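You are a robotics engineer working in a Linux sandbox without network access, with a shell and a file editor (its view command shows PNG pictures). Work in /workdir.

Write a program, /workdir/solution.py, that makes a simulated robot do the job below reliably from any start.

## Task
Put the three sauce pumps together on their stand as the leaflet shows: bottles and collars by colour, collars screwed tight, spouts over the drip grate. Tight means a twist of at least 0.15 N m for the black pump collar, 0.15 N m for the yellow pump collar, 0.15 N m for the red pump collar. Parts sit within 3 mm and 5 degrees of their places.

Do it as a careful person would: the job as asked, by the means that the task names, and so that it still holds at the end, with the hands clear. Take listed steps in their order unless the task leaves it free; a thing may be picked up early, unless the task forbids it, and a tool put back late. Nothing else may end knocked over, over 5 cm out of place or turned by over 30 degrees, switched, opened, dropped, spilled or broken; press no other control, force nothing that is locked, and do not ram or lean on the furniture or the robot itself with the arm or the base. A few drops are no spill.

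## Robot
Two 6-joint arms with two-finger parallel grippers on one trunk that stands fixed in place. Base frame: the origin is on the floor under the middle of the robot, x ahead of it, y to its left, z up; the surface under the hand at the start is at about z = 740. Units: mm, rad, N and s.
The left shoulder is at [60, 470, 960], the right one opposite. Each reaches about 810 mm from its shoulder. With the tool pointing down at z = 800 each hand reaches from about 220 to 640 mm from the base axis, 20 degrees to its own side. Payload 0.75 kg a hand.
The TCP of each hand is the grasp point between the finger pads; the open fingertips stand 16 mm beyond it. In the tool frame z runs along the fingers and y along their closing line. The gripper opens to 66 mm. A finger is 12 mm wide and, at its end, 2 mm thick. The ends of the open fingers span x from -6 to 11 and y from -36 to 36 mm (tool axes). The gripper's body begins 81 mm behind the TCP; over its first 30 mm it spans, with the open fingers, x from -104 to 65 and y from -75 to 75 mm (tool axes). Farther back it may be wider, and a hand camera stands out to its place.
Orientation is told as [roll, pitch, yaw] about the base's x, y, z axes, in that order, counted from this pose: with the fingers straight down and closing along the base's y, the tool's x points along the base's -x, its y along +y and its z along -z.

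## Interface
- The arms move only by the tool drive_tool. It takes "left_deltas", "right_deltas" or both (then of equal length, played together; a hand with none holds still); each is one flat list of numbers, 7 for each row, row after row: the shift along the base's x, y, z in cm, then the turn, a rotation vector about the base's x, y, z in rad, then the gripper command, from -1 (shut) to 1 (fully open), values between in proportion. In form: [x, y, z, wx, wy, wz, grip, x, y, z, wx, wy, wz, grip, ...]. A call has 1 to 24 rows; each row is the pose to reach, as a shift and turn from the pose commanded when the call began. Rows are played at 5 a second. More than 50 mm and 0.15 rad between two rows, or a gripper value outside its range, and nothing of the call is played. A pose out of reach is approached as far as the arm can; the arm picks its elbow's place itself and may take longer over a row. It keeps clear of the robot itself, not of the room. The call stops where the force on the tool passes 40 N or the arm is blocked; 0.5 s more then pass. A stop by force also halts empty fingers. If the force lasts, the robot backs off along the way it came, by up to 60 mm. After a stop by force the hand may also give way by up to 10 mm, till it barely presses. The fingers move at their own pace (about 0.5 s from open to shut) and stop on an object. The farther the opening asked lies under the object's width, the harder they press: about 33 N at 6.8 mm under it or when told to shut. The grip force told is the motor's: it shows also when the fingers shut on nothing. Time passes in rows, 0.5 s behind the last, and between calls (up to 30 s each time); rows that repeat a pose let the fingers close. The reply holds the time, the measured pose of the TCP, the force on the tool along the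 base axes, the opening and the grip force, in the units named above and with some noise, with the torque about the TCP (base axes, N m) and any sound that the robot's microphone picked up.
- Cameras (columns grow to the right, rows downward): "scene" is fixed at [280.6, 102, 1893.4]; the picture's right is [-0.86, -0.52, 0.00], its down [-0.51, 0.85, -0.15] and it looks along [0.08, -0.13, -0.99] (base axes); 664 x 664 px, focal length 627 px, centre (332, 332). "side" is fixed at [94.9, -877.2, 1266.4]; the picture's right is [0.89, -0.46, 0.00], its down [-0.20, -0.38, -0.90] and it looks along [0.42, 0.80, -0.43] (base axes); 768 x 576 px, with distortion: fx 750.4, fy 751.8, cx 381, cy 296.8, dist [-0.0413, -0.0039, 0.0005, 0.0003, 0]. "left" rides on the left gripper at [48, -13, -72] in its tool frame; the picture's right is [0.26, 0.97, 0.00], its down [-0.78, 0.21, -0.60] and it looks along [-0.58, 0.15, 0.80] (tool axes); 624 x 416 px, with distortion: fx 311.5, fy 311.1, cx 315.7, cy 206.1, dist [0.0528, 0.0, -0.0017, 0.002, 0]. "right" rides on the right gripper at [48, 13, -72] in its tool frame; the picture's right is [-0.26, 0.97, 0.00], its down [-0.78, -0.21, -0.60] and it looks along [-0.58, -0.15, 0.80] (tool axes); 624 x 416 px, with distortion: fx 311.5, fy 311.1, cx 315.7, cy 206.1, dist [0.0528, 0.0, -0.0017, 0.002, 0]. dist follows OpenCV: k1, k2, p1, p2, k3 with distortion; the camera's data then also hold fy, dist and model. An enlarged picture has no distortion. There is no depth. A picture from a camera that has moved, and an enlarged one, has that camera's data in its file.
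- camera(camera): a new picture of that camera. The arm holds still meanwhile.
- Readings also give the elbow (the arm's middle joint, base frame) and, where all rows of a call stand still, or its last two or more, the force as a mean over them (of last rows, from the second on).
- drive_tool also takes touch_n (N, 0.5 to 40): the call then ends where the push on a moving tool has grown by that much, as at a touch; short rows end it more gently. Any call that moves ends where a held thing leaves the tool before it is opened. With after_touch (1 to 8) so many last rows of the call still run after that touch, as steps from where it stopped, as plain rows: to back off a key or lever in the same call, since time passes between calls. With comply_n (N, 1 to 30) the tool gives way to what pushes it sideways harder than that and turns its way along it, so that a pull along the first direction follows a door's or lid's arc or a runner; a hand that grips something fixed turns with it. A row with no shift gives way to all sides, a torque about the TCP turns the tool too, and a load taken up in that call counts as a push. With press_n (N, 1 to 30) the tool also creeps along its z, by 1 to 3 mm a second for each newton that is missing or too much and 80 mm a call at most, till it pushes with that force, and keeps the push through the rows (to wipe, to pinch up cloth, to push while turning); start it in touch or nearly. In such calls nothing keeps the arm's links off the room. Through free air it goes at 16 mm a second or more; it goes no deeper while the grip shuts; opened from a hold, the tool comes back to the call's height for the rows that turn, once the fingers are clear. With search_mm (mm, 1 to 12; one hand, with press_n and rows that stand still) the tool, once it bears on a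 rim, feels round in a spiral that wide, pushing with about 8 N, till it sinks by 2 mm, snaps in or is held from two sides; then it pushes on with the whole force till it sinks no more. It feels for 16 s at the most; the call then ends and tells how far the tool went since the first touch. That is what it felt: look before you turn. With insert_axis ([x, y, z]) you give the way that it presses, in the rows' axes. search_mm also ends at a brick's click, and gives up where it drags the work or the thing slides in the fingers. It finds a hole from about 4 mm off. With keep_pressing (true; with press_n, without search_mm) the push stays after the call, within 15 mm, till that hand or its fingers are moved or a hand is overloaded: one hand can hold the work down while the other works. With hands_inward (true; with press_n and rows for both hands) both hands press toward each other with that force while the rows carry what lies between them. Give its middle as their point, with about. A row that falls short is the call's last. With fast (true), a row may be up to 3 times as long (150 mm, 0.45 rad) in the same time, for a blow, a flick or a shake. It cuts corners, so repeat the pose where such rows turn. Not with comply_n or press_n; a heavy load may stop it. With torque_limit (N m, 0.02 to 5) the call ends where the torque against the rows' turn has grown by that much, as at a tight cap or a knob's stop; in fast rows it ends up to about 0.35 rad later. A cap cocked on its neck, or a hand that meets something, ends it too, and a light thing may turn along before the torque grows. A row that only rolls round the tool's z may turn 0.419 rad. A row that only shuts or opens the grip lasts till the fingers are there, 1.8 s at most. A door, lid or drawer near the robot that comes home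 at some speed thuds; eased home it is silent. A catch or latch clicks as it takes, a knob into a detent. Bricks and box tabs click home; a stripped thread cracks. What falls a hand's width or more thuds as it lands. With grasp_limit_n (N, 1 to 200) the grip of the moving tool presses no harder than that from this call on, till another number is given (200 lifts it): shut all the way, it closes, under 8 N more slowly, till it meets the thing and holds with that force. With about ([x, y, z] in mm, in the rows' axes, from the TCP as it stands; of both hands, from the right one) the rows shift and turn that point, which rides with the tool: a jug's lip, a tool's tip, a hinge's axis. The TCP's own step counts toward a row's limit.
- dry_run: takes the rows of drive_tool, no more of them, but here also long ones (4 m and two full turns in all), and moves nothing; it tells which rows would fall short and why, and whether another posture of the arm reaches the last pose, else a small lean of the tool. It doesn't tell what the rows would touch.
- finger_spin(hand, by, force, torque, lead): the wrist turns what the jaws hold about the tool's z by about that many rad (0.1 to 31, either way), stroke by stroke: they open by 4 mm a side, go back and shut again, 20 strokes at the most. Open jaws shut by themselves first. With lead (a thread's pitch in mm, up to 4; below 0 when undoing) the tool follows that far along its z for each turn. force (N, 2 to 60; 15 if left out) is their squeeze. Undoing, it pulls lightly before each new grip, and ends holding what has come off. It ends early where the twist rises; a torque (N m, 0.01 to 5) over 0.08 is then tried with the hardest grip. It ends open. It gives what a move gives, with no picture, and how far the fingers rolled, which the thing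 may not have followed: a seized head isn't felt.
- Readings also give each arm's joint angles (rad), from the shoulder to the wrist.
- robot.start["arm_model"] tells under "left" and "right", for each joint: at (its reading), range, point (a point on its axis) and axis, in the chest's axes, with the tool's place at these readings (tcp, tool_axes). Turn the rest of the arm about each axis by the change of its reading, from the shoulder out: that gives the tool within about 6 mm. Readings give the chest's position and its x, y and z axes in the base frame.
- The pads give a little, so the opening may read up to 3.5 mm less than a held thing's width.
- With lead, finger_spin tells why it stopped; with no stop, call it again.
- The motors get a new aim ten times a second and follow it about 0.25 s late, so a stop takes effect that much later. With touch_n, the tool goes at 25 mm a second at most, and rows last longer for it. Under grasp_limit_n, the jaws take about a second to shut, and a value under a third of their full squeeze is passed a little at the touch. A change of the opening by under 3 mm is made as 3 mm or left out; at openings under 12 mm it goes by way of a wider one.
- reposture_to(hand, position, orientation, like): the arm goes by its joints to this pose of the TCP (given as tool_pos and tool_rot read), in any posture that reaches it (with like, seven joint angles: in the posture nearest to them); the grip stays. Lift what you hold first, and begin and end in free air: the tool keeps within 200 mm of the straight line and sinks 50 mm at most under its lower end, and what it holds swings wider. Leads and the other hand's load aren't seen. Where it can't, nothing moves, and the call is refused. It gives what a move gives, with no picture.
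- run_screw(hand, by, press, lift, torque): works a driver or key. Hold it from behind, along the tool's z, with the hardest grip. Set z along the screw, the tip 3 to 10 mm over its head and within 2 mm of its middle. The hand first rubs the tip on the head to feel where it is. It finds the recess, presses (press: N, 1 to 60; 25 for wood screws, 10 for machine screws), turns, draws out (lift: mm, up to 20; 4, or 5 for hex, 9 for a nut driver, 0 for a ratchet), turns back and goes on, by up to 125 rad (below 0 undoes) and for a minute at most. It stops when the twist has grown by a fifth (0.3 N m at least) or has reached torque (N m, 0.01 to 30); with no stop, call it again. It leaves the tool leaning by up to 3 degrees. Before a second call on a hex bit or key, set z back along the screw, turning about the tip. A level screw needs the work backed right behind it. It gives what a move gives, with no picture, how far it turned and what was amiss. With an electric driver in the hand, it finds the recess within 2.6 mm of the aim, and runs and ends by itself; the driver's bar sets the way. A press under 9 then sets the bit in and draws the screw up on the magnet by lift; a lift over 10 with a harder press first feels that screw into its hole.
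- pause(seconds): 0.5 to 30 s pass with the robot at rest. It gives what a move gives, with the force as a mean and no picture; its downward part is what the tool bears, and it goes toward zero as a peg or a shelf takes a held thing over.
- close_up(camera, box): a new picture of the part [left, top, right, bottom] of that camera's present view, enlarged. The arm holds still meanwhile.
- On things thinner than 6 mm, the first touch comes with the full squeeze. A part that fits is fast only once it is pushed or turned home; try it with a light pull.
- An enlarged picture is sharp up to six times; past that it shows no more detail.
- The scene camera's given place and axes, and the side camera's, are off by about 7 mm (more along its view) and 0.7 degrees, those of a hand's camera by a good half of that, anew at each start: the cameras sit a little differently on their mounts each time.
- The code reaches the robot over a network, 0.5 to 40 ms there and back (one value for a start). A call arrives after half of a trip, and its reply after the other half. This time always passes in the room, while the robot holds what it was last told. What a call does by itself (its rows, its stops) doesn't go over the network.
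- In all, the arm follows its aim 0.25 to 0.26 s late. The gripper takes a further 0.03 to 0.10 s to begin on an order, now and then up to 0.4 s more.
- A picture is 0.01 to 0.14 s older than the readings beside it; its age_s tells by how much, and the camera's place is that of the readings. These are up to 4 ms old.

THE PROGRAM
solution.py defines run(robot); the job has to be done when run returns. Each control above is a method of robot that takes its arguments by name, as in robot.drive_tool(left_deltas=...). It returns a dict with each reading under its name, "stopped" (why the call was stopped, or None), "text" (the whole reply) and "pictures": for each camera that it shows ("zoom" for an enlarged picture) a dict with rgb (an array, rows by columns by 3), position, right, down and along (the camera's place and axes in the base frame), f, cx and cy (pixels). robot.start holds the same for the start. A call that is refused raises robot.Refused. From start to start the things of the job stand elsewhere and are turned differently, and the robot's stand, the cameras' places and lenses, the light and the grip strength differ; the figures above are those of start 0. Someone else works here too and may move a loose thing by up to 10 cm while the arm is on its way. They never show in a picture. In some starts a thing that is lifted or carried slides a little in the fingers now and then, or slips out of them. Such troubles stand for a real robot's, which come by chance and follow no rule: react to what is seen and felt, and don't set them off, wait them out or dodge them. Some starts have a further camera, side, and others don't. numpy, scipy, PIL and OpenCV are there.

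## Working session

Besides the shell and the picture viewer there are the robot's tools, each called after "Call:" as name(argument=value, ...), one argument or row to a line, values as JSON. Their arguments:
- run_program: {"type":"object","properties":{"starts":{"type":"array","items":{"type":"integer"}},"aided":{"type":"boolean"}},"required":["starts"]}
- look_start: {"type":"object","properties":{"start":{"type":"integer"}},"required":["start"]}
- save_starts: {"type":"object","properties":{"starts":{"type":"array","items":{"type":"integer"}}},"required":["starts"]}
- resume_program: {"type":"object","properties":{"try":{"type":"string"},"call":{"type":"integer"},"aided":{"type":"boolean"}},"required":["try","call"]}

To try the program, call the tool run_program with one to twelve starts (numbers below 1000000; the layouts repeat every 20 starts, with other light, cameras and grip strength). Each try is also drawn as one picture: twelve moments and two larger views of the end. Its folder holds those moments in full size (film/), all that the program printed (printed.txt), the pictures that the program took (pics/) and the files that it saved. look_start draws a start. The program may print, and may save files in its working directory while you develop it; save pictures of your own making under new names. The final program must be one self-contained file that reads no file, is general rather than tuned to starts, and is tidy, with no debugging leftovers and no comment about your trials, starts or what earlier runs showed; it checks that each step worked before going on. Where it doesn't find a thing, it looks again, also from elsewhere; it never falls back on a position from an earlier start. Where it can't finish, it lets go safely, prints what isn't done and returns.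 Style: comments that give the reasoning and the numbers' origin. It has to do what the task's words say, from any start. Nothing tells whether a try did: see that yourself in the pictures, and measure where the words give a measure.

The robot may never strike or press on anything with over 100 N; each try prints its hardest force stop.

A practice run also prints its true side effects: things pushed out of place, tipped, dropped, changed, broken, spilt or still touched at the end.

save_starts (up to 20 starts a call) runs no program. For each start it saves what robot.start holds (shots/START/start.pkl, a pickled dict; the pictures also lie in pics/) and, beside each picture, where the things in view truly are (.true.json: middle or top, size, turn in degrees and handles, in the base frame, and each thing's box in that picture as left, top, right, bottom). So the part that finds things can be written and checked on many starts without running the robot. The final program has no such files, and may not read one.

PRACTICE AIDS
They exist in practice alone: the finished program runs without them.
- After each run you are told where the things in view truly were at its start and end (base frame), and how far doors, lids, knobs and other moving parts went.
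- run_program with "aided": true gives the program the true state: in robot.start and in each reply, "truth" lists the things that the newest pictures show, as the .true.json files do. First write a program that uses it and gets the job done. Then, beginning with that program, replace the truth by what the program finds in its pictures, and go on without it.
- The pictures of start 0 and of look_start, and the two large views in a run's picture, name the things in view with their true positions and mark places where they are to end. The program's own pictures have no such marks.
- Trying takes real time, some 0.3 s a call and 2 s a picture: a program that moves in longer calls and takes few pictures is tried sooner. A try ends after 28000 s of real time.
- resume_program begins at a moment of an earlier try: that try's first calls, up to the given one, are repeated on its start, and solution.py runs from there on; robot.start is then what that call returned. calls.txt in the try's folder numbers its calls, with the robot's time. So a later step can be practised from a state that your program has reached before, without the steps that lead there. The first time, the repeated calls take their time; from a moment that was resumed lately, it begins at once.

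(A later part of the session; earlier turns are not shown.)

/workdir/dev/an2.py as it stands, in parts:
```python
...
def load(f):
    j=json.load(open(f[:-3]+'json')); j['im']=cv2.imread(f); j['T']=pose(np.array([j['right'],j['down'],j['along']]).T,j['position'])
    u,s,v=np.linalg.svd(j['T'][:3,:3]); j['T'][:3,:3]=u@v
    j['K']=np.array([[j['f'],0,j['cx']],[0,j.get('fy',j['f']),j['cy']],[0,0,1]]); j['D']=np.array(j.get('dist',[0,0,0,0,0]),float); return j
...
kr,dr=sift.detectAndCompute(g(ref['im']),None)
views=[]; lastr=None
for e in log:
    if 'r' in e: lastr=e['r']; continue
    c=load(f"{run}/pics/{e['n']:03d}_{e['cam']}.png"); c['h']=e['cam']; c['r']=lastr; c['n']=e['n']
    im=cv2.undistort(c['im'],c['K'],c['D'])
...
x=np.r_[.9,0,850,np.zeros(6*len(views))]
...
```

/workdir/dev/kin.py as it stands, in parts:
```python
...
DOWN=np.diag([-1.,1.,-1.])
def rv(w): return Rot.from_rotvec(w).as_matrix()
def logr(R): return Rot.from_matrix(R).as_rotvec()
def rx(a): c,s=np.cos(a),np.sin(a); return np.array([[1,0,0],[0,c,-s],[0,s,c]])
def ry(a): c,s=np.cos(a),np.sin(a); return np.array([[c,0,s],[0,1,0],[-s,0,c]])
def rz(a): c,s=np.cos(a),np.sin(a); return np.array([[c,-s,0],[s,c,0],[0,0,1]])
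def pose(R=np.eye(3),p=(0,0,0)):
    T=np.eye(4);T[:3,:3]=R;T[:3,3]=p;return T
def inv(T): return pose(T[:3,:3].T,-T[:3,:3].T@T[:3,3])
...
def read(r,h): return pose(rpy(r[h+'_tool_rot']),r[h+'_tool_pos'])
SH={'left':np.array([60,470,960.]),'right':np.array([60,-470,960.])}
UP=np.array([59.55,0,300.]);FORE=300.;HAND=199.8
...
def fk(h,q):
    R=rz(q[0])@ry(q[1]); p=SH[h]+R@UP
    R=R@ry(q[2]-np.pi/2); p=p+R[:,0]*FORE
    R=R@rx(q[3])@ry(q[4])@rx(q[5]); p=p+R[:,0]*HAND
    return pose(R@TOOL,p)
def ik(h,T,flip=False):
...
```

```bash
cd /workdir; python3 - <<'E'
s=open('dev/an2.py').read()
s=s.replace("views=[]; lastr=None","views=[]; lastr=None; files=[f for f in sorted(glob.glob(run+'/pics/*.png')) if ('left' in f or 'right' in f) and '000_' not in f]")
s=s.replace("""load(f"{run}/pics/{e['n']:03d}_{e['cam']}.png")""","load(files.pop(0))")
open('dev/an2.py','w').write(s)
E
time python3 dev/an2.py runs/004_start8
```

```text
42 [178, 271, 184, 271, 227, 207, 240, 209, 197, 135, 253, 188, 177, 267, 143, 270, 228, 267, 193, 190, 227, 92, 146, 225, 186, 220, 204, 186, 172, 249, 206, 216, 66, 94, 74, 76, 179, 268, 122, 174, 184, 199]
[  1.1  -0.2 805.1] 0.08047717415793663
left 6 178 q [-0.1  0.1  1.8 -0.2  1.   0.8] dp [ 3.6 -0.2 -0.1] dr [-1.   2.8  0.9] dq [ 0.5  2.1 -3.  -0.9  3.6 -0.7]
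left 14 184 q [-0.1  0.1  1.8 -0.2  1.   0.8] dp [ 3.6 -0.8  0.1] dr [-1.   2.8  0.8] dq [ 0.5  2.1 -3.1 -0.8  3.6 -0.8]
left 17 227 q [-0.2  0.4  1.2 -0.4  1.4  0.7] dp [ 2.2  4.1 -1. ] dr [-0.4  2.8 -0. ] dq [ 0.9  2.3 -3.4 -0.8  3.8 -0.6]
left 21 207 q [-0.5  0.3  1.4 -0.3  0.8  0.4] dp [ 3.9  7.1 -5.8] dr [0.  2.9 0.3] dq [ 1.4  1.5 -2.  -1.4  3.3  0.6]
left 25 209 q [-0.4 -0.3  2.1 -0.3  1.2  0.2] dp [ 5.1  1.8 -2.3] dr [-0.2  2.8  0.5] dq [ 1.4  2.4 -1.9 -1.1  2.3  0.6]
left 33 197 q [-0.3 -0.3  2.1 -0.3  1.1  0.2] dp [ 5.3  1.5 -1.8] dr [-0.3  2.9  0.4] dq [ 1.5  2.6 -2.1 -1.2  2.4  0.7]
left 36 135 q [-0.7 -0.2  2.1 -0.2  0.7  0.3] dp [ 9.3  9.1 -5.8] dr [0.8 2.8 0.7] dq [ 3.1  1.9 -1.5 -2.5  2.8  3.1]
left 43 177 q [-0.1  0.6  1.  -0.4  1.6  0.7] dp [2.3 3.3 4.1] dr [-0.6  2.8 -0.2] dq [ 0.6  2.8 -5.2 -0.8  5.  -1.4]
left 51 143 q [-0.1  0.6  1.1 -0.4  1.5  0.7] dp [2.6 2.8 5. ] dr [-0.7  2.8 -0.1] dq [ 0.6  2.6 -5.  -0.8  5.  -1.5]
left 55 228 q [-0.3  0.1  1.7  0.1  0.9  0.2] dp [ 3.5  5.2 -3.9] dr [-0.2  2.7  1.6] dq [ 1.1  1.8 -2.4 -1.3  3.1  0.2]
left 58 267 q [-0.5 -0.4  2.1 -0.2  0.9  0. ] dp [ 6.   3.2 -8.4] dr [0.2 2.8 0.6] dq [ 2.   2.3 -0.9 -2.2  1.5  1.8]
left 62 193 q [-0.8  0.4  1.5  0.3  1.1 -0.5] dp [ 6.1 10.4 -0.7] dr [1.1 2.  2.2] dq [ 1.6  1.2 -2.2 -1.   3.1  0.6]
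left 70 190 q [-0.8  0.4  1.4  0.4  1.1 -0.5] dp [ 6.8 10.6 -0.8] dr [1.1 1.9 2.2] dq [ 1.6  1.3 -2.2 -0.9  3.1  0.6]
left 73 227 q [-1.   0.   2.   0.9  0.9 -1. ] dp [13.3 14.1 -4.7] dr [0.9 0.3 3.2] dq [ 2.4  1.1 -0.5  0.1  0.8 -0.3]
left 77 92 q [-0.6  0.5  1.2  0.2  1.3  0.2] dp [4.1 9.7 0.2] dr [0.8 2.1 1.8] dq [ 1.4  1.3 -2.4 -0.6  3.3  0.2]
left 81 225 q [-0.8 -0.2  2.2  0.3  0.4 -0.9] dp [10.9  8.  -7.5] dr [1.1 2.3 1.7] dq [ 2.4  1.9 -1.5 -3.6  1.7  3.6]
left 89 220 q [-0.7 -0.1  2.2  0.2  0.3 -0.8] dp [ 9.7  7.2 -7.3] dr [0.9 2.4 1.5] dq [ 2.2  1.8 -1.6 -4.9  2.   4.7]
left 98 172 q [-0.1 -0.   1.8 -0.8  1.1  0.9] dp [ 3.9  0.7 -1.8] dr [-1.2  2.5 -0.9] dq [ 0.9  2.3 -2.1 -1.   3.  -0. ]
left 114 66 q [-0.5  0.4  1.4  0.2  1.3  0.1] dp [ 2.   9.  -4.2] dr [0.2 1.2 1.8] dq [ 1.3  0.7 -0.4 -0.5  0.9 -0.2]
left 117 94 q [-0.4  0.4  1.4 -0.4  1.1  0.6] dp [4.3 7.7 0.2] dr [0.2 2.9 0.1] dq [ 1.4  1.8 -3.2 -0.6  4.4 -0.2]
left 121 74 q [-0.5  0.3  1.3 -0.1  1.4  0.4] dp [4.1 7.6 1.8] dr [0.6 2.6 1.1] dq [ 1.4  1.8 -3.1 -0.7  3.9  0. ]
left 129 76 q [-0.5  0.4  1.3 -0.1  1.4  0.4] dp [3.6 7.6 1.7] dr [0.6 2.7 1.1] dq [ 1.3  1.7 -3.1 -0.7  4.  -0. ]
left 133 179 q [-0.1  0.3  1.6 -0.3  1.   1. ] dp [3.7 0.8 0.8] dr [-1.1  2.8  0.4] dq [ 0.6  2.1 -3.5 -0.7  4.  -0.9]
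left 137 122 q [-0.6  0.   1.8  0.4  1.  -0.6] dp [ 5.4  6.5 -5.2] dr [0.5 2.1 2.2] dq [ 1.3  1.8 -1.8 -1.1  2.2  0.2]
left 141 184 q [-0.4  0.3  1.3 -0.3  1.4  0.4] dp [ 2.7  5.4 -0.7] dr [0.2 2.8 0.4] dq [ 1.1  1.9 -2.8 -0.8  3.6 -0.3]
left 149 199 q [-0.3  0.3  1.3 -0.3  1.4  0.4] dp [ 2.3  4.4 -0.3] dr [-0.1  2.8  0.3] dq [ 1.   2.  -2.9 -0.8  3.6 -0.4]
right 7 271 q [ 0.4  0.   2.   0.1  0.6 -0.3] dp [11.8  7.4  2. ] dr [-3.3 -0.7  4.1] dq [ 1.1  2.5 -4.  -3.   2.3 -1.6]
right 15 271 q [ 0.4  0.   2.   0.1  0.6 -0.2] dp [11.6  7.3  2.3] dr [-3.2 -0.7  4.1] dq [ 1.   2.4 -4.  -2.9  2.3 -1.7]
right 22 240 q [ 0.8 -0.1  1.9 -0.2  0.7  0.2] dp [13.9  4.2  0.7] dr [-3.6 -2.   3.1] dq [-0.5  2.5 -3.2 -1.1  1.3 -4.6]
right 37 253 q [ 0.4  0.1  1.7  0.2  0.7 -0.4] dp [ 9.9  7.8 -0.5] dr [-3.7 -1.   3.5] dq [ 1.1  2.7 -3.9 -2.9  2.  -1.7]
right 41 188 q [ 0.6  0.3  1.5 -0.2  0.8  0.4] dp [10.8  5.4  2.7] dr [-3.7 -1.2  3.2] dq [ 0.5  2.6 -4.6 -2.   2.8 -3.2]
right 44 267 q [ 0.4  0.2  1.5 -0.1  1.  -0.5] dp [10.6  7.6  1.9] dr [-3.7 -0.4  3.1] dq [ 1.3  2.8 -4.5 -2.7  2.5 -1.9]
right 52 270 q [ 0.4  0.2  1.6 -0.1  0.9 -0.5] dp [10.2  7.7  2.5] dr [-3.7 -0.4  3.3] dq [ 1.3  2.6 -4.3 -2.7  2.5 -1.9]
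right 78 146 q [ 0.7  0.6  0.9 -0.1  1.5 -0.2] dp [12.   2.6  4.2] dr [-2.9 -0.8  2.9] dq [ 0.3  4.4 -8.5 -2.5  4.9 -3.4]
right 82 186 q [ 0.6  0.5  1.4  0.1  0.7 -0.6] dp [9.2 5.9 1.8] dr [-3.5 -1.3  3.7] dq [ 0.5  2.4 -4.9 -2.5  3.4 -2.6]
right 90 204 q [ 0.5  0.6  1.3  0.1  0.6 -0.7] dp [8.7 6.3 2.5] dr [-3.5 -1.3  3.6] dq [ 0.5  2.4 -5.1 -2.7  3.6 -2.3]
right 94 186 q [ 0.6  0.5  1.3 -0.1  0.9  0.4] dp [10.6  4.9  3.3] dr [-3.4 -1.1  3.3] dq [ 0.5  2.7 -5.3 -2.3  3.4 -3. ]
right 99 249 q [ 0.2  0.1  2.   0.9  0.6 -1.1] dp [ 8.5 12.5 -0. ] dr [-2.7 -1.2  4.5] dq [ 1.7  2.3 -3.8 -4.   1.2  0. ]
right 103 206 q [ 0.5  0.3  1.6 -0.1  0.6  0. ] dp [9.7 7.5 2. ] dr [-3.8 -1.1  3.4] dq [ 0.7  2.3 -4.2 -2.2  2.6 -2.8]
right 111 216 q [ 0.5  0.3  1.6 -0.1  0.5  0. ] dp [9.8 7.8 1.9] dr [-3.9 -1.1  3.4] dq [ 0.7  2.3 -4.3 -2.3  2.7 -2.7]
right 134 268 q [ 0.6 -0.   2.  -0.4  0.8  0.3] dp [15.   6.3  4.7] dr [-3.6 -0.8  3.3] dq [ 0.4  2.7 -3.9 -2.1  1.8 -3.2]
right 138 174 q [ 0.9 -0.   2.1 -0.6  0.8  0.9] dp [16.7  6.2  5.7] dr [-3.5 -1.3  3.3] dq [-0.4  2.5 -3.6 -1.9  1.4 -4.1]
real	0m15.660s
user	0m20.076s
sys	0m0.575s
```

```bash
cd /workdir; cat >> dev/an2.py <<'E'
pickle.dump((ref,[{k:v[k] for k in v if k!='im'} for v in views],x[:3]),open(run+'/views.pkl','wb'))
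E
python3 dev/an2.py runs/004_start8 >/dev/null; python3 dev/an2.py runs/004_start9 | head -2
cat > dev/an3.py <<'E'
import sys,pickle; sys.path.insert(0,'dev')
from kin import *
from scipy.optimize import least_squares
np.set_printoptions(precision=2,suppress=True,linewidth=160)
ref,views,pl=pickle.load(open(sys.argv[1]+'/views.pkl','rb'))
def pts3(a,pl):
    d=np.c_[(a-ref['K'][:2,2])/ref['f'],np.ones(len(a))]@ref['T'][:3,:3].T
    n=np.array([-np.sin(pl[0])*np.cos(pl[1]),-np.sin(pl[0])*np.sin(pl[1]),np.cos(pl[0])]); o=ref['T'][:3,3]
    return o+d*(((np.array([pl[2],0,840])-o)@n)/(d@n))[:,None]
for v in views:
    v['Tr']=read(v['r'],v['h']); v['q']=ik(v['h'],v['Tr']); v['Cm']=np.linalg.inv(v['Tr'])@v['T']; v['a']=v['a'][::4]; v['b']=v['b'][::4]
Cm={h:np.mean([v['Cm'] for v in views if v['h']==h],0) for h in SH}
print({h:np.std([v['Cm'] for v in views if v['h']==h],0).max(0) for h in SH})
def ex(x): return pose(rv(np.radians(x[:3])),x[3:6])
def grav(h,q):
    # normalised gravity torques: derivative of height of elbow, wrist, tool com
    def U(q):
        R=rz(q[0])@ry(q[1]); e=R@UP; T=fk(h,q); w=T[:3,3]-T[:3,2]*HAND; c=T[:3,3]-T[:3,2]*120-T[:3,0]*10
        return 0.9*e[2]+0.6*w[2]+0.8*c[2]
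    return -np.array([(U(q+d*1e-4)-U(q))/1e-4 for d in np.eye(6)])/500
for v in views: v['g']=grav(v['h'],v['q'])
def model(x,v,mode):
    k=9+(0 if v['h']=='left' else 20); p=x[k:k+20]; q=v['q'].copy()
    if 'o' in mode: q=q+np.radians(p[6:12])
    if 'g' in mode: q=q+np.radians(p[12:18])*v['g']
    return fk(v['h'],q)@ex(p[:6])@Cm[v['h']]
def res(x,mode):
    out=[]
    W=pose(p=[600,0,800])@ex(x[3:9])@pose(p=[-600,0,-800])
    for v in views:
        T=W@model(x,v,mode); P=(pts3(v['a'],x)-T[:3,3])@T[:3,:3]
        out+=[((P[:,:2]/P[:,2:])*np.diag(v['K'])[:2]+v['K'][:2,2]-v['b']).ravel()]
    return np.concatenate(out+[x[3:]*.05])
for mode in ('','o','g','og'):
    s=least_squares(res,np.r_[pl,np.zeros(46)],args=(mode,),x_scale='jac',max_nfev=30); x=s.x
    print('mode',mode,'rms',np.sqrt(np.mean(s.fun**2)),'W',x[3:9]); print(' L',x[9:15],x[15:21],x[21:27]);print(' R',x[29:35],x[35:41],x[41:47])
    n=np.cumsum([0]+[2*len(v['a']) for v in views]); print(np.array([np.sqrt(np.mean(s.fun[a:b]**2)) for a,b in zip(n,n[1:])]).round(1))
E
python3 dev/an3.py runs/004_start8;  python3 dev/an3.py runs/004_start9
```

```text
44 [213, 234, 217, 238, 251, 224, 239, 255, 251, 132, 220, 160, 225, 226, 193, 235, 204, 261, 217, 202, 239, 161, 122, 144, 242, 215, 236, 222, 156, 224, 225, 173, 177, 98, 142, 118, 110, 219, 232, 139, 142, 229, 246, 234]
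[  1.1  -0.  761.4] 0.07882804712582686
{'left': array([0.  , 0.  , 0.  , 0.32]), 'right': array([0.  , 0.  , 0.  , 0.39])}
mode  rms 3.922339959981911 W [ -2.12  -1.92   0.58   5.88   7.79 -36.76]
 L [-0.52  2.4  -0.63  3.7   7.16  9.38] [ 0. -0.  0.  0. -0. -0.] [ 0.  0.  0.  0.  0. -0.]
 R [ -0.76   0.85  -2.93  13.61 -23.65   9.68] [0. 0. 0. 0. 0. 0.] [0. 0. 0. 0. 0. 0.]
[3.4 2.  3.6 1.7 3.2 5.4 4.7 1.1 1.2 7.9 1.9 4.7 6.9 4.  7.2 4.2 2.9 3.4 2.9 3.2 5.3 2.8 4.6 6.8 3.8 6.2 4.3 4.1 5.2 3.5 0.9 0.6 1.3 3.5 1.1 1.7 3.5 1.2 2.3
 5.2 1.9 2.3]
mode o rms 0.2419191872512112 W [ -0.19  -0.18  -0.21  22.1   -1.22 -14.56]
 L [ 0.1   0.16 -0.37  8.49 -0.04 -2.83] [ 0.52 -0.01 -0.04 -0.73  2.83 -0.41] [-0.  0.  0.  0.  0. -0.]
 R [ 0.08 -0.12 -1.17  1.16 -0.63 -1.78] [ 1.08 -0.01  0.04 -2.2   1.09 -1.17] [0. 0. 0. 0. 0. 0.]
[0.1 0.2 0.2 0.2 0.2 0.2 0.1 0.2 0.1 0.3 0.1 0.1 0.2 0.1 0.2 0.3 0.2 0.2 0.1 0.4 0.1 0.3 0.2 0.3 0.2 0.7 0.2 0.2 0.2 0.2 0.2 0.2 0.4 0.4 0.1 0.3 0.3 0.3 0.2
 0.3 0.2 0.3]
mode g rms 2.4512761048121106 W [-1.93 -1.77  0.34 17.39  8.1  12.45]
 L [-0.08 -0.37 -0.56  4.68 -0.39 23.6 ] [-0. -0.  0. -0.  0.  0.] [ -0.    -0.04   2.34  11.61  21.6  -78.98]
 R [-0.63  0.78 -3.11 12.37 -6.6  17.2 ] [-0. -0.  0. -0.  0.  0.] [  0.     0.17   0.22  15.72  15.16 121.9 ]
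[2.  2.  2.2 1.6 1.5 1.  4.9 0.6 0.7 1.5 2.3 3.  1.2 2.8 1.5 2.7 1.5 1.5 2.2 2.1 4.8 1.4 3.8 1.9 2.7 1.9 3.1 2.2 2.3 5.1 0.8 1.3 1.3 1.9 1.  1.  2.2 2.1 2.
 4.5 1.1 0.9]
mode og rms 0.23125982241978624 W [ -0.2   -0.25  -0.22  21.37  -1.23 -13.45]
 L [ 0.09  0.1  -0.34  8.57 -0.23 -2.62] [ 0.56  0.37 -0.05 -0.73  2.84 -0.44] [-0.   -0.07 -0.19  0.59  0.17 -5.43]
 R [ 0.07 -0.14 -1.18  1.9  -0.73 -0.32] [ 1.05  0.2  -0.24 -2.2   1.08 -1.15] [-0.   -0.03  0.1   2.98  1.03 18.48]
[0.1 0.2 0.2 0.2 0.2 0.2 0.1 0.2 0.1 0.3 0.1 0.1 0.2 0.2 0.2 0.2 0.2 0.3 0.1 0.3 0.1 0.3 0.2 0.3 0.2 0.6 0.2 0.1 0.2 0.2 0.2 0.1 0.4 0.4 0.2 0.3 0.3 0.2 0.2
 0.2 0.2 0.2]
{'left': array([0.  , 0.  , 0.  , 0.28]), 'right': array([0.  , 0.  , 0.  , 0.25])}
mode  rms 5.3583827911141375 W [-2.62  0.83  0.23  9.81 14.54 22.41]
 L [ -0.54  -2.45  -0.81   9.7  -19.88  -5.21] [ 0.  0.  0.  0. -0. -0.] [ 0. -0. -0. -0. -0.  0.]
 R [ -0.46  -0.26  -1.55  10.94   1.87 -13.46] [0. 0. 0. 0. 0. 0.] [0. 0. 0. 0. 0. 0.]
[ 8.   1.   8.4  1.1  6.8  2.8  3.   2.2  1.7  3.5  1.6  2.9  6.5  1.7  5.8  1.6  4.8  2.7  9.1  9.9 12.4  5.3  2.7  2.5  8.8  3.8  7.5  3.9  3.3  5.7  2.8
  1.7  1.8  2.   3.   3.7  3.1  9.9  1.8  7.2  2.1  5.1  5.9  2.4]
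mode o rms 0.338646736762207 W [ 0.17 -0.55  0.02 -0.76 11.67  1.19]
 L [-0.4  -0.23  0.17  5.35  2.58  1.47] [ 0.93  0.44 -0.06 -3.47 -1.49  0.01] [ 0.  0. -0.  0.  0.  0.]
 R [-0.05 -0.49 -0.71  6.06 -2.41 -1.68] [-0.04  0.05  0.71 -0.86 -0.92 -0.74] [0. 0. 0. 0. 0. 0.]
[0.6 0.4 0.4 0.2 0.3 0.3 0.2 0.2 0.2 0.5 0.2 0.5 0.1 0.3 0.3 0.3 0.3 0.2 0.1 0.2 0.2 0.5 0.3 0.4 0.3 0.3 0.4 0.2 0.7 0.3 0.2 0.3 0.6 0.2 0.2 0.6 0.4 0.3 0.3
 0.5 0.6 0.3 0.2 0.2]
mode g rms 4.918645128080728 W [-2.86  1.51 -0.37 11.28 13.64 15.16]
 L [ -0.97  -4.84  -0.74   9.93 -24.02  -5.99] [-0. -0.  0.  0. -0.  0.] [   0.     -0.68    0.98   -3.36    0.96 -275.26]
 R [ -0.16  -1.93  -2.1   -0.77   4.66 -28.76] [ 0. -0.  0.  0.  0.  0.] [  -0.     -0.47    2.36   -3.13  -16.55 -223.14]
[ 8.1  1.   8.4  1.3  5.2  4.6  3.1  1.8  2.2  3.   1.1  2.3  2.9  1.8  1.8  1.5  6.6  2.3  8.7  9.4 12.   5.2  3.4  4.3  7.2  2.8  6.   3.1  2.8  4.4  1.7
  0.9  1.   1.6  2.9  3.1  2.6  9.3  3.1  6.8  5.1  4.2  4.7  1.5]
mode og rms 0.32804937691424146 W [ 0.18 -0.5  -0.07 -0.29 10.71  3.19]
 L [-0.41 -0.23  0.03  5.35  2.6   1.55] [ 0.95  0.2  -0.12 -3.48 -1.48  0.13] [-0.    0.06  0.32  0.59 -0.64  2.69]
 R [-0.02 -0.61 -0.79  6.4  -2.29 -1.74] [ 0.07  0.31  0.38 -0.87 -0.82 -0.65] [ 0.   -0.06  0.22  0.39 -0.82  3.8 ]
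[0.7 0.3 0.3 0.1 0.3 0.2 0.1 0.2 0.2 0.5 0.2 0.5 0.1 0.3 0.2 0.3 0.2 0.2 0.2 0.2 0.1 0.6 0.2 0.5 0.3 0.3 0.2 0.2 0.7 0.2 0.3 0.3 0.6 0.2 0.2 0.6 0.4 0.3 0.3
 0.5 0.6 0.2 0.2 0.2]
```

```bash
cd /workdir
cat > solution.py <<'E'
import sys,pickle,time; sys.path.insert(0,'/workdir/dev')
from kin import *
def run(robot):
    log=[]; cmd={}
    def torpy(R): return Rot.from_matrix(R@DOWN).as_euler('xyz').tolist()
    def step(tg,n=1,hold=0,tag=''):
        path=[{h:fk(h,ik(h,cmd[h])+(tg[h]-ik(h,cmd[h]))*i/n) for h in tg} for i in range(1,n+1)]
        path+=[path[-1]]*hold
        kw={h+'_deltas':[float(x) for P in path for x in [*((P[h][:3,3]-cmd[h][:3,3])/10),*logr(P[h][:3,:3]@cmd[h][:3,:3].T),1]] for h in tg}
        r=robot.drive_tool(**kw)
        cmd.update(path[-1])
        log.append(dict(tag=tag,cmd=dict(cmd),r={k:v for k,v in r.items() if k!='pictures'}))
    for P in ({'left':pose(DOWN,[420,400,930]),'right':pose(rz(.5)@ry(-1.1)@rx(.0)@rz(.0)@DOWN,[560,-200,1000])},
              {'left':pose(rz(-.7)@DOWN,[510,130,930]),'right':pose(rz(1.5)@ry(-1.4)@DOWN,[480,-130,930])}):
      for h in P:
        robot.reposture_to(hand=h,position=P[h][:3,3].tolist(),orientation=torpy(P[h][:3,:3])); cmd[h]=P[h]
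      q0={h:ik(h,P[h]) for h in P}; print(q0)
      step(q0,tag='init')
      for j in ([0,1,0,0,0,0],[0,0,1,0,0,0],[1,0,0,1,0,0],[0,0,0,0,1,1]):
        j=np.array(j)
        for a in (.06,.06,.06,.05,.04,.03,.02,.01,0,-.01,-.06,-.06,-.05,-.04,-.03,-.02,-.01,0):
            step({h:q0[h]+j*a for h in P},n=2 if abs(a)==.06 else 1,tag=str(j)+str(a))
    pickle.dump(log,open('log.pkl','wb'))
E
```

```text
(no output)
```

Call:
run_program(
  starts=[3],
)

```text
start 3: the program ran to its end; ended at 127 s after 150 calls; force stops 0; side effects: none; picture: runs/005_start3/film.png
truly, at the start (base frame, mm): sauce stand middle [500.0, -10.0, 757.0], turned -90.0 degrees; black sauce bottle middle [662.0, 308.0, 795.0], turned -145.0 degrees; pump barrel middle [542.0, -200.0, 759.0], turned 156.0 degrees; pump spring middle [436.0, -330.0, 759.0], turned 63.0 degrees; pump head middle [493.0, -276.0, 761.0], turned 89.0 degrees; yellow sauce bottle middle [578.0, 189.0, 799.0], turned -82.0 degrees; pump barrel middle [651.0, -234.0, 749.0], turned -162.0 degrees; pump spring middle [394.0, -158.0, 751.0], turned 155.0 degrees; pump head middle [331.0, -99.0, 747.0], turned 140.0 degrees; red sauce bottle middle [564.0, 354.0, 799.0], turned 67.0 degrees; pump barrel middle [662.0, -290.0, 753.0], turned -96.0 degrees; pump spring middle [309.0, -213.0, 759.0], turned 61.0 degrees; pump head middle [429.0, -433.0, 755.0], turned -37.0 degrees; drip gutter middle [415.0, 320.0, 756.0], turned -93.0 degrees; drip grate middle [323.0, 322.0, 758.0], turned 90.0 degrees; black pump collar middle [480.0, 232.0, 760.0], turned -93.0 degrees
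truly, at the end (base frame, mm): sauce stand middle [500.0, -10.0, 757.0], turned -90.0 degrees; black sauce bottle middle [662.0, 308.0, 795.0], turned -145.0 degrees; pump barrel middle [542.0, -200.0, 759.0], turned 156.0 degrees; pump spring middle [436.0, -330.0, 759.0], turned 63.0 degrees; pump head middle [493.0, -276.0, 761.0], turned 89.0 degrees; yellow sauce bottle middle [578.0, 189.0, 799.0], turned -82.0 degrees; pump barrel middle [651.0, -234.0, 749.0], turned -162.0 degrees; pump spring middle [394.0, -158.0, 751.0], turned 155.0 degrees; pump head middle [331.0, -99.0, 747.0], turned 140.0 degrees; red sauce bottle middle [564.0, 354.0, 799.0], turned 67.0 degrees; pump barrel middle [662.0, -290.0, 753.0], turned -96.0 degrees; pump spring middle [309.0, -213.0, 759.0], turned 61.0 degrees; pump head middle [429.0, -433.0, 755.0], turned -37.0 degrees; drip gutter middle [415.0, 320.0, 756.0], turned -93.0 degrees; drip grate middle [323.0, 322.0, 758.0], turned 90.0 degrees; black pump collar middle [480.0, 232.0, 760.0], turned -93.0 degrees
{'left': array([-1.92048017e-01,  1.11439966e-01,  1.87712490e+00, -1.27871332e-17,
        1.15302779e+00, -1.92048017e-01]), 'right': array([ 0.49291229,  0.23799094,  1.8444234 ,  2.98799208,  0.04129719,
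       -2.99133599])}
{'left': array([-6.47047193e-01,  8.48374240e-01,  6.68683923e-01,  3.24559436e-18,
        1.62453449e+00,  5.29528068e-02]), 'right': array([ 0.33990719,  0.59521906,  1.75593062,  1.74178431,  1.16016877,
       -2.35118309])}
```

```bash
cd /workdir; cat > dev/an4.py <<'E'
import sys,pickle; sys.path.insert(0,'dev')
from kin import *
np.set_printoptions(precision=1,suppress=True,linewidth=200)
log=pickle.load(open(sys.argv[1]+'/log.pkl','rb'))
for h in SH:
    rows={}
    for e in log:
        qc=ik(h,e['cmd'][h]); qm=ik(h,read(e['r'],h))
        if e['tag']=='init': q0=qc; print(h,'init',(qc-qm)*1e3,q0); continue
        js=[i for i,c in enumerate(e['tag'][1:12].split()) if c[0]=='1']
        for j in js:
            rows.setdefault(j,[]).append((qm-q0)[j]*1e3)
            if len(rows[j])==18: print(' j',j+1,np.array(rows.pop(j)))
print(np.array((.06,.06,.06,.05,.04,.03,.02,.01,0,-.01,-.06,-.06,-.05,-.04,-.03,-.02,-.01,0))*1e3)
E
python3 dev/an4.py runs/005_start3
```

```text
left init [  4.3 -31.7  -2.3  -2.5  -0.2   7.2] [-0.2  0.1  1.9  0.   1.2 -0.2]
 j 2 [ 60.8  62.2  62.3  62.4  62.6  62.   57.7  45.9  34.3  24.2 -25.3 -25.6 -26.6 -26.2 -25.7 -22.5 -12.4   0.3]
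 j 3 [ 57.9  60.1  61.2  60.5  47.   42.2  30.3  18.1  13.4  -6.9 -52.2 -53.1 -53.2 -44.2 -31.  -17.1  -6.8   2.1]
 j 1 [ 58.7  60.   60.   53.1  43.   34.6  23.3   9.    0.8  -6.2 -64.6 -64.4 -53.  -47.  -34.2 -23.7 -13.4  -1.1]
 j 4 [ 52.9  56.2  56.2  52.9  42.8  30.7  21.2  17.3   5.   -5.1 -51.4 -54.  -54.7 -40.3 -34.7 -21.7 -13.7  -5.9]
 j 5 [ 55.1  54.7  56.9  49.8  40.7  33.8  26.6  13.6   8.4  -1.2 -55.1 -55.  -55.3 -42.8 -31.3 -17.3  -4.4  -4.3]
 j 6 [ 55.5  53.8  54.3  54.9  53.6  39.4  28.   15.    7.   -9.4 -56.1 -56.1 -50.9 -47.3 -28.6 -23.3 -14.5  -0.6]
left init [ -1.5  -5.4 -17.3  -2.7   8.8   1.4] [-0.6  0.8  0.7  0.   1.6  0.1]
 j 2 [ 57.9  56.2  58.9  67.7  68.8  69.8  66.1  69.1  62.9  48.7  -4.8  -9.5  -9.5 -10.8 -10.9 -10.3 -11.4  -3.5]
 j 3 [ 63.7  64.4  62.   66.4  62.2  44.7  37.7   8.8   9.4  -5.  -36.1 -41.5 -18.  -24.  -18.5 -10.8  -1.7   1.5]
 j 1 [ 60.3  60.4  60.5  53.6  42.3  33.7  22.4  11.5   0.3 -10.8 -60.5 -60.3 -55.  -46.2 -32.9 -22.6 -13.4  -2.9]
 j 4 [ 55.1  55.1  55.1  51.2  46.   32.9  22.1  11.8   7.9  -4.1 -53.2 -55.2 -51.1 -40.9 -31.6 -20.6 -12.5  -3.5]
 j 5 [ 54.4  58.2  57.8  49.2  39.3  33.4  24.   12.4  -1.1  -7.5 -58.1 -62.1 -57.7 -53.4 -32.  -20.2  -9.7  -6.8]
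 j 6 [ 57.1  56.9  57.   52.9  42.   37.9  21.1  17.2   5.6  -6.9 -54.8 -55.1 -55.  -43.4 -35.1 -24.7 -11.3  -4.7]
right init [-3.5 -3.6 -1.7  0.5  1.7 -1.6] [ 0.5  0.2  1.8  3.   0.  -3. ]
 j 2 [ 62.   63.   63.2  63.1  63.6  63.3  62.2  51.8  42.4  32.6 -16.1 -18.5 -18.4 -18.6 -17.6 -17.4 -12.4  -0.7]
 j 3 [ 55.3  55.9  57.6  58.7  55.5  39.2  34.1  27.5  14.    0.7 -45.7 -46.5 -46.2 -45.  -33.7 -25.9 -13.    4. ]
 j 1 [ 59.3  59.6  59.2  55.1  43.5  35.1  24.7  15.7   6.2  -5.3 -55.4 -55.3 -52.8 -41.8 -32.8 -22.5 -13.   -3. ]
 j 4 [153.  117.2  70.4  59.8  43.4  72.7  27.5 129.4  79.9  39.1 -89.3 -65.6 -61.1  -2.2 -14.8 -12.2   7.1  -5.4]
 j 5 [ 50.3  49.6  50.6  53.3  44.2  26.9  15.8   4.8  -3.3 -14.3 -22.3 -22.3 -27.6 -37.6 -34.9 -27.4 -15.2  -3.6]
 j 6 [  23.3   24.8    4.7   71.5   60.5    7.3   15.1   15.   -13.1   -6.3 3086.5 3096.9 3044.1 3022.9  279.1  -66.9  -72.1   14.6]
right init [ -3.2  -4.7 -11.    2.1   4.1   0.6] [ 0.3  0.6  1.8  1.7  1.2 -2.4]
 j 2 [ 67.5  67.6  67.3  67.7  66.2  66.1  66.1  58.2  49.5  36.3 -14.7 -15.2 -15.4 -15.3 -15.2 -14.4  -2.6   3.3]
 j 3 [ 51.8  54.1  54.5  54.1  51.6  42.3  30.8  22.9   8.7   1.3 -47.3 -46.5 -45.7 -46.  -29.2 -20.5 -12.2  -4.3]
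 j 1 [ 54.6  54.5  55.   49.2  41.1  31.1  22.8  14.7   3.6  -8.  -60.6 -60.5 -56.5 -45.6 -35.6 -24.4 -17.   -5.2]
 j 4 [ 51.2  50.8  52.5  44.   38.1  22.   18.7  13.2   0.3 -14.  -62.5 -61.  -59.4 -48.5 -36.1 -28.4 -21.9  -8.3]
 j 5 [ 52.5  52.1  52.7  52.5  42.6  34.2  19.2   9.6   1.6  -7.4 -55.1 -59.4 -59.3 -45.  -39.3 -29.  -16.9  -3.1]
 j 6 [ 64.   63.6  64.1  59.5  46.   31.6  29.5  12.6   4.8  -2.4 -61.1 -64.2 -56.2 -52.4 -38.5 -30.5 -10.7  -0.8]
[ 60.  60.  60.  50.  40.  30.  20.  10.   0. -10. -60. -60. -50. -40. -30. -20. -10.   0.]
```

```bash
cd /workdir; cat > dev/an5.py <<'E'
import sys,pickle; sys.path.insert(0,'dev')
from kin import *
np.set_printoptions(precision=2,suppress=True,linewidth=200)
log=pickle.load(open(sys.argv[1]+'/log.pkl','rb'))
def jac(h,q):
    T=fk(h,q); J=[]
    for d in np.eye(6):
        U=fk(h,q+d*1e-5); J.append(np.r_[(U-T)[:3,3]/1000,logr(U[:3,:3]@T[:3,:3].T)]/1e-5)
    return np.array(J).T
for h,sl in (('left',slice(0,73)),('left',slice(73,None)),('right',slice(73,None))):
    L=[];Tq=[]
    for e in log[sl]:
        qc=ik(h,e['cmd'][h]); qm=ik(h,read(e['r'],h))
        L.append(qc-qm); Tq.append(jac(h,qm).T@np.r_[e['r'][h+'_wrist_force'],e['r'][h+'_torque']])
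    L=np.array(L);Tq=np.array(Tq)
    for j in range(6):
        A=np.c_[Tq[:,j],np.ones(len(L))]; c=np.linalg.lstsq(A,L[:,j]*1e3,rcond=None)[0]
        print(h,j+1,'lag mrad = %.2f*tau + %.1f'%tuple(c),'res %.1f'%np.std(A@c-L[:,j]*1e3),'lag std %.1f'%(L[:,j].std()*1e3),'tau range',Tq[:,j].min().round(2),Tq[:,j].max().round(2))
print('left cart err, first 30'); 
for e in log[37:56]:
    C=e['cmd']['left'];T=read(e['r'],'left'); print(e['tag'],(C-T)[:3,3],1e3*logr(C[:3,:3]@T[:3,:3].T),(ik('left',C)-ik('left',T))*1e3)
E
python3 dev/an5.py runs/005_start3
```

```text
left 1 lag mrad = -3.18*tau + 0.5 res 1.9 lag std 2.0 tau range -0.53 0.5
left 2 lag mrad = -5.86*tau + -11.7 res 8.1 lag std 9.3 tau range -1.56 1.83
left 3 lag mrad = -0.87*tau + -4.3 res 2.4 lag std 2.8 tau range -3.46 3.81
left 4 lag mrad = -11.80*tau + -0.3 res 2.1 lag std 2.7 tau range -0.35 0.37
left 5 lag mrad = -1.73*tau + -0.6 res 2.8 lag std 3.3 tau range -2.15 2.17
left 6 lag mrad = -20.90*tau + -0.6 res 3.5 lag std 3.6 tau range -0.1 0.09
left 1 lag mrad = -1.51*tau + 0.1 res 1.7 lag std 1.8 tau range -0.67 0.88
left 2 lag mrad = -0.99*tau + -19.3 res 13.2 lag std 13.3 tau range -2.9 3.43
left 3 lag mrad = -0.10*tau + -6.7 res 9.9 lag std 9.9 tau range -5.83 5.65
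left 4 lag mrad = -6.60*tau + -0.5 res 2.2 lag std 2.4 tau range -0.33 0.39
left 5 lag mrad = -0.54*tau + 1.1 res 6.5 lag std 6.6 tau range -5.48 4.73
left 6 lag mrad = -21.15*tau + 1.9 res 2.8 lag std 2.9 tau range -0.1 0.06
right 1 lag mrad = -0.24*tau + 0.7 res 2.3 lag std 2.3 tau range -1.94 2.96
right 2 lag mrad = -7.22*tau + -18.6 res 2.6 lag std 11.3 tau range -2.59 4.01
right 3 lag mrad = -2.30*tau + -2.9 res 3.5 lag std 4.5 tau range -2.02 2.36
right 4 lag mrad = -1.02*tau + 5.8 res 3.1 lag std 3.2 tau range -1.24 0.99
right 5 lag mrad = -0.42*tau + 2.3 res 2.8 lag std 2.8 tau range -2.3 1.97
right 6 lag mrad = -28.10*tau + -1.2 res 4.3 lag std 4.4 tau range -0.09 0.09
left cart err, first 30
[1 0 0 1 0 0]0.06 [1.12 1.65 3.7 ] [ 5.3  -9.63  0.41] [ 1.32 -7.51 -3.23  7.1   2.   -1.91]
[1 0 0 1 0 0]0.06 [1.12 0.55 3.8 ] [ 2.29 -9.73  2.4 ] [-0.04 -7.49 -3.73  3.82  2.08 -3.9 ]
[1 0 0 1 0 0]0.06 [1.12 0.55 3.8 ] [ 2.29 -9.73  2.4 ] [-0.04 -7.49 -3.73  3.82  2.08 -3.9 ]
[1 0 0 1 0 0]0.05 [ 0.93 -1.8   4.01] [-3.8  -8.38 -1.49] [-3.09 -7.27 -5.01 -2.92  3.47 -0.23]
[1 0 0 1 0 0]0.04 [ 0.88 -1.74  4.13] [-3.83 -8.79 -4.36] [-2.99 -7.9  -4.61 -2.76  3.15  2.62]
[1 0 0 1 0 0]0.03 [ 0.85 -1.97  4.08] [-1.89 -8.11 -5.24] [-4.63 -7.12 -5.38 -0.68  4.17  1.01]
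[1 0 0 1 0 0]0.02 [ 0.87 -1.59  4.33] [ -2.9  -10.46  -4.14] [-3.29 -9.03 -3.78 -1.2   1.98  1.38]
[1 0 0 1 0 0]0.01 [ 1.72 -1.3   4.31] [ -8.96 -11.78   0.97] [ 1.   -8.02 -5.12 -7.3  -0.11  3.03]
[1 0 0 1 0 0]0 [ 1.5 -1.5  4.3] [ -6.98 -12.01  -2.96] [-0.76 -8.44 -4.46 -4.98 -0.23  4.25]
[1 0 0 1 0 0]-0.01 [ 1.32 -2.59  4.41] [ -7.03 -12.2   -1.9 ] [-3.77 -8.56 -4.67 -4.9  -0.13  0.15]
[1 0 0 1 0 0]-0.06 [ 1.55 -0.3   4.7 ] [-11.13 -11.48   2.23] [ 4.57 -9.94 -3.6  -8.61 -0.07  5.89]
[1 0 0 1 0 0]-0.06 [1.65 0.1  4.8 ] [ -9.21 -13.55   2.21] [  4.39 -11.04  -2.59  -6.04  -1.56   4.76]
[1 0 0 1 0 0]-0.05 [2.15 1.51 4.31] [  0.79 -14.86   0.06] [ 3.05 -9.26 -3.54  4.74 -1.38  1.1 ]
[1 0 0 1 0 0]-0.04 [2.69 2.04 4.63] [ -3.21 -14.65   4.14] [ 6.97 -8.97 -4.99  0.33 -0.94  2.72]
[1 0 0 1 0 0]-0.03 [2.56 1.88 4.78] [  0.83 -15.62   1.09] [ 4.23 -9.33 -5.11  4.7  -0.57  1.22]
[1 0 0 1 0 0]-0.02 [2.67 1.14 4.83] [ -2.17 -17.41   4.11] [  3.75 -10.01  -4.36   1.69  -3.12  -1.  ]
[1 0 0 1 0 0]-0.01 [2.72 1.41 4.71] [ -0.1  -17.24   3.05] [ 3.44 -9.45 -4.66  3.7  -2.8  -1.11]
[1 0 0 1 0 0]0 [2.7 1.  5. ] [  2.   -18.    -0.02] [ 1.14 -9.81 -5.23  5.92 -2.25 -1.28]
[0 0 0 0 1 1]0.06 [1.14 0.29 4.96] [  0.31 -10.56  -5.82] [-0.11 -9.88 -5.36  2.87  4.94  4.54]
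```

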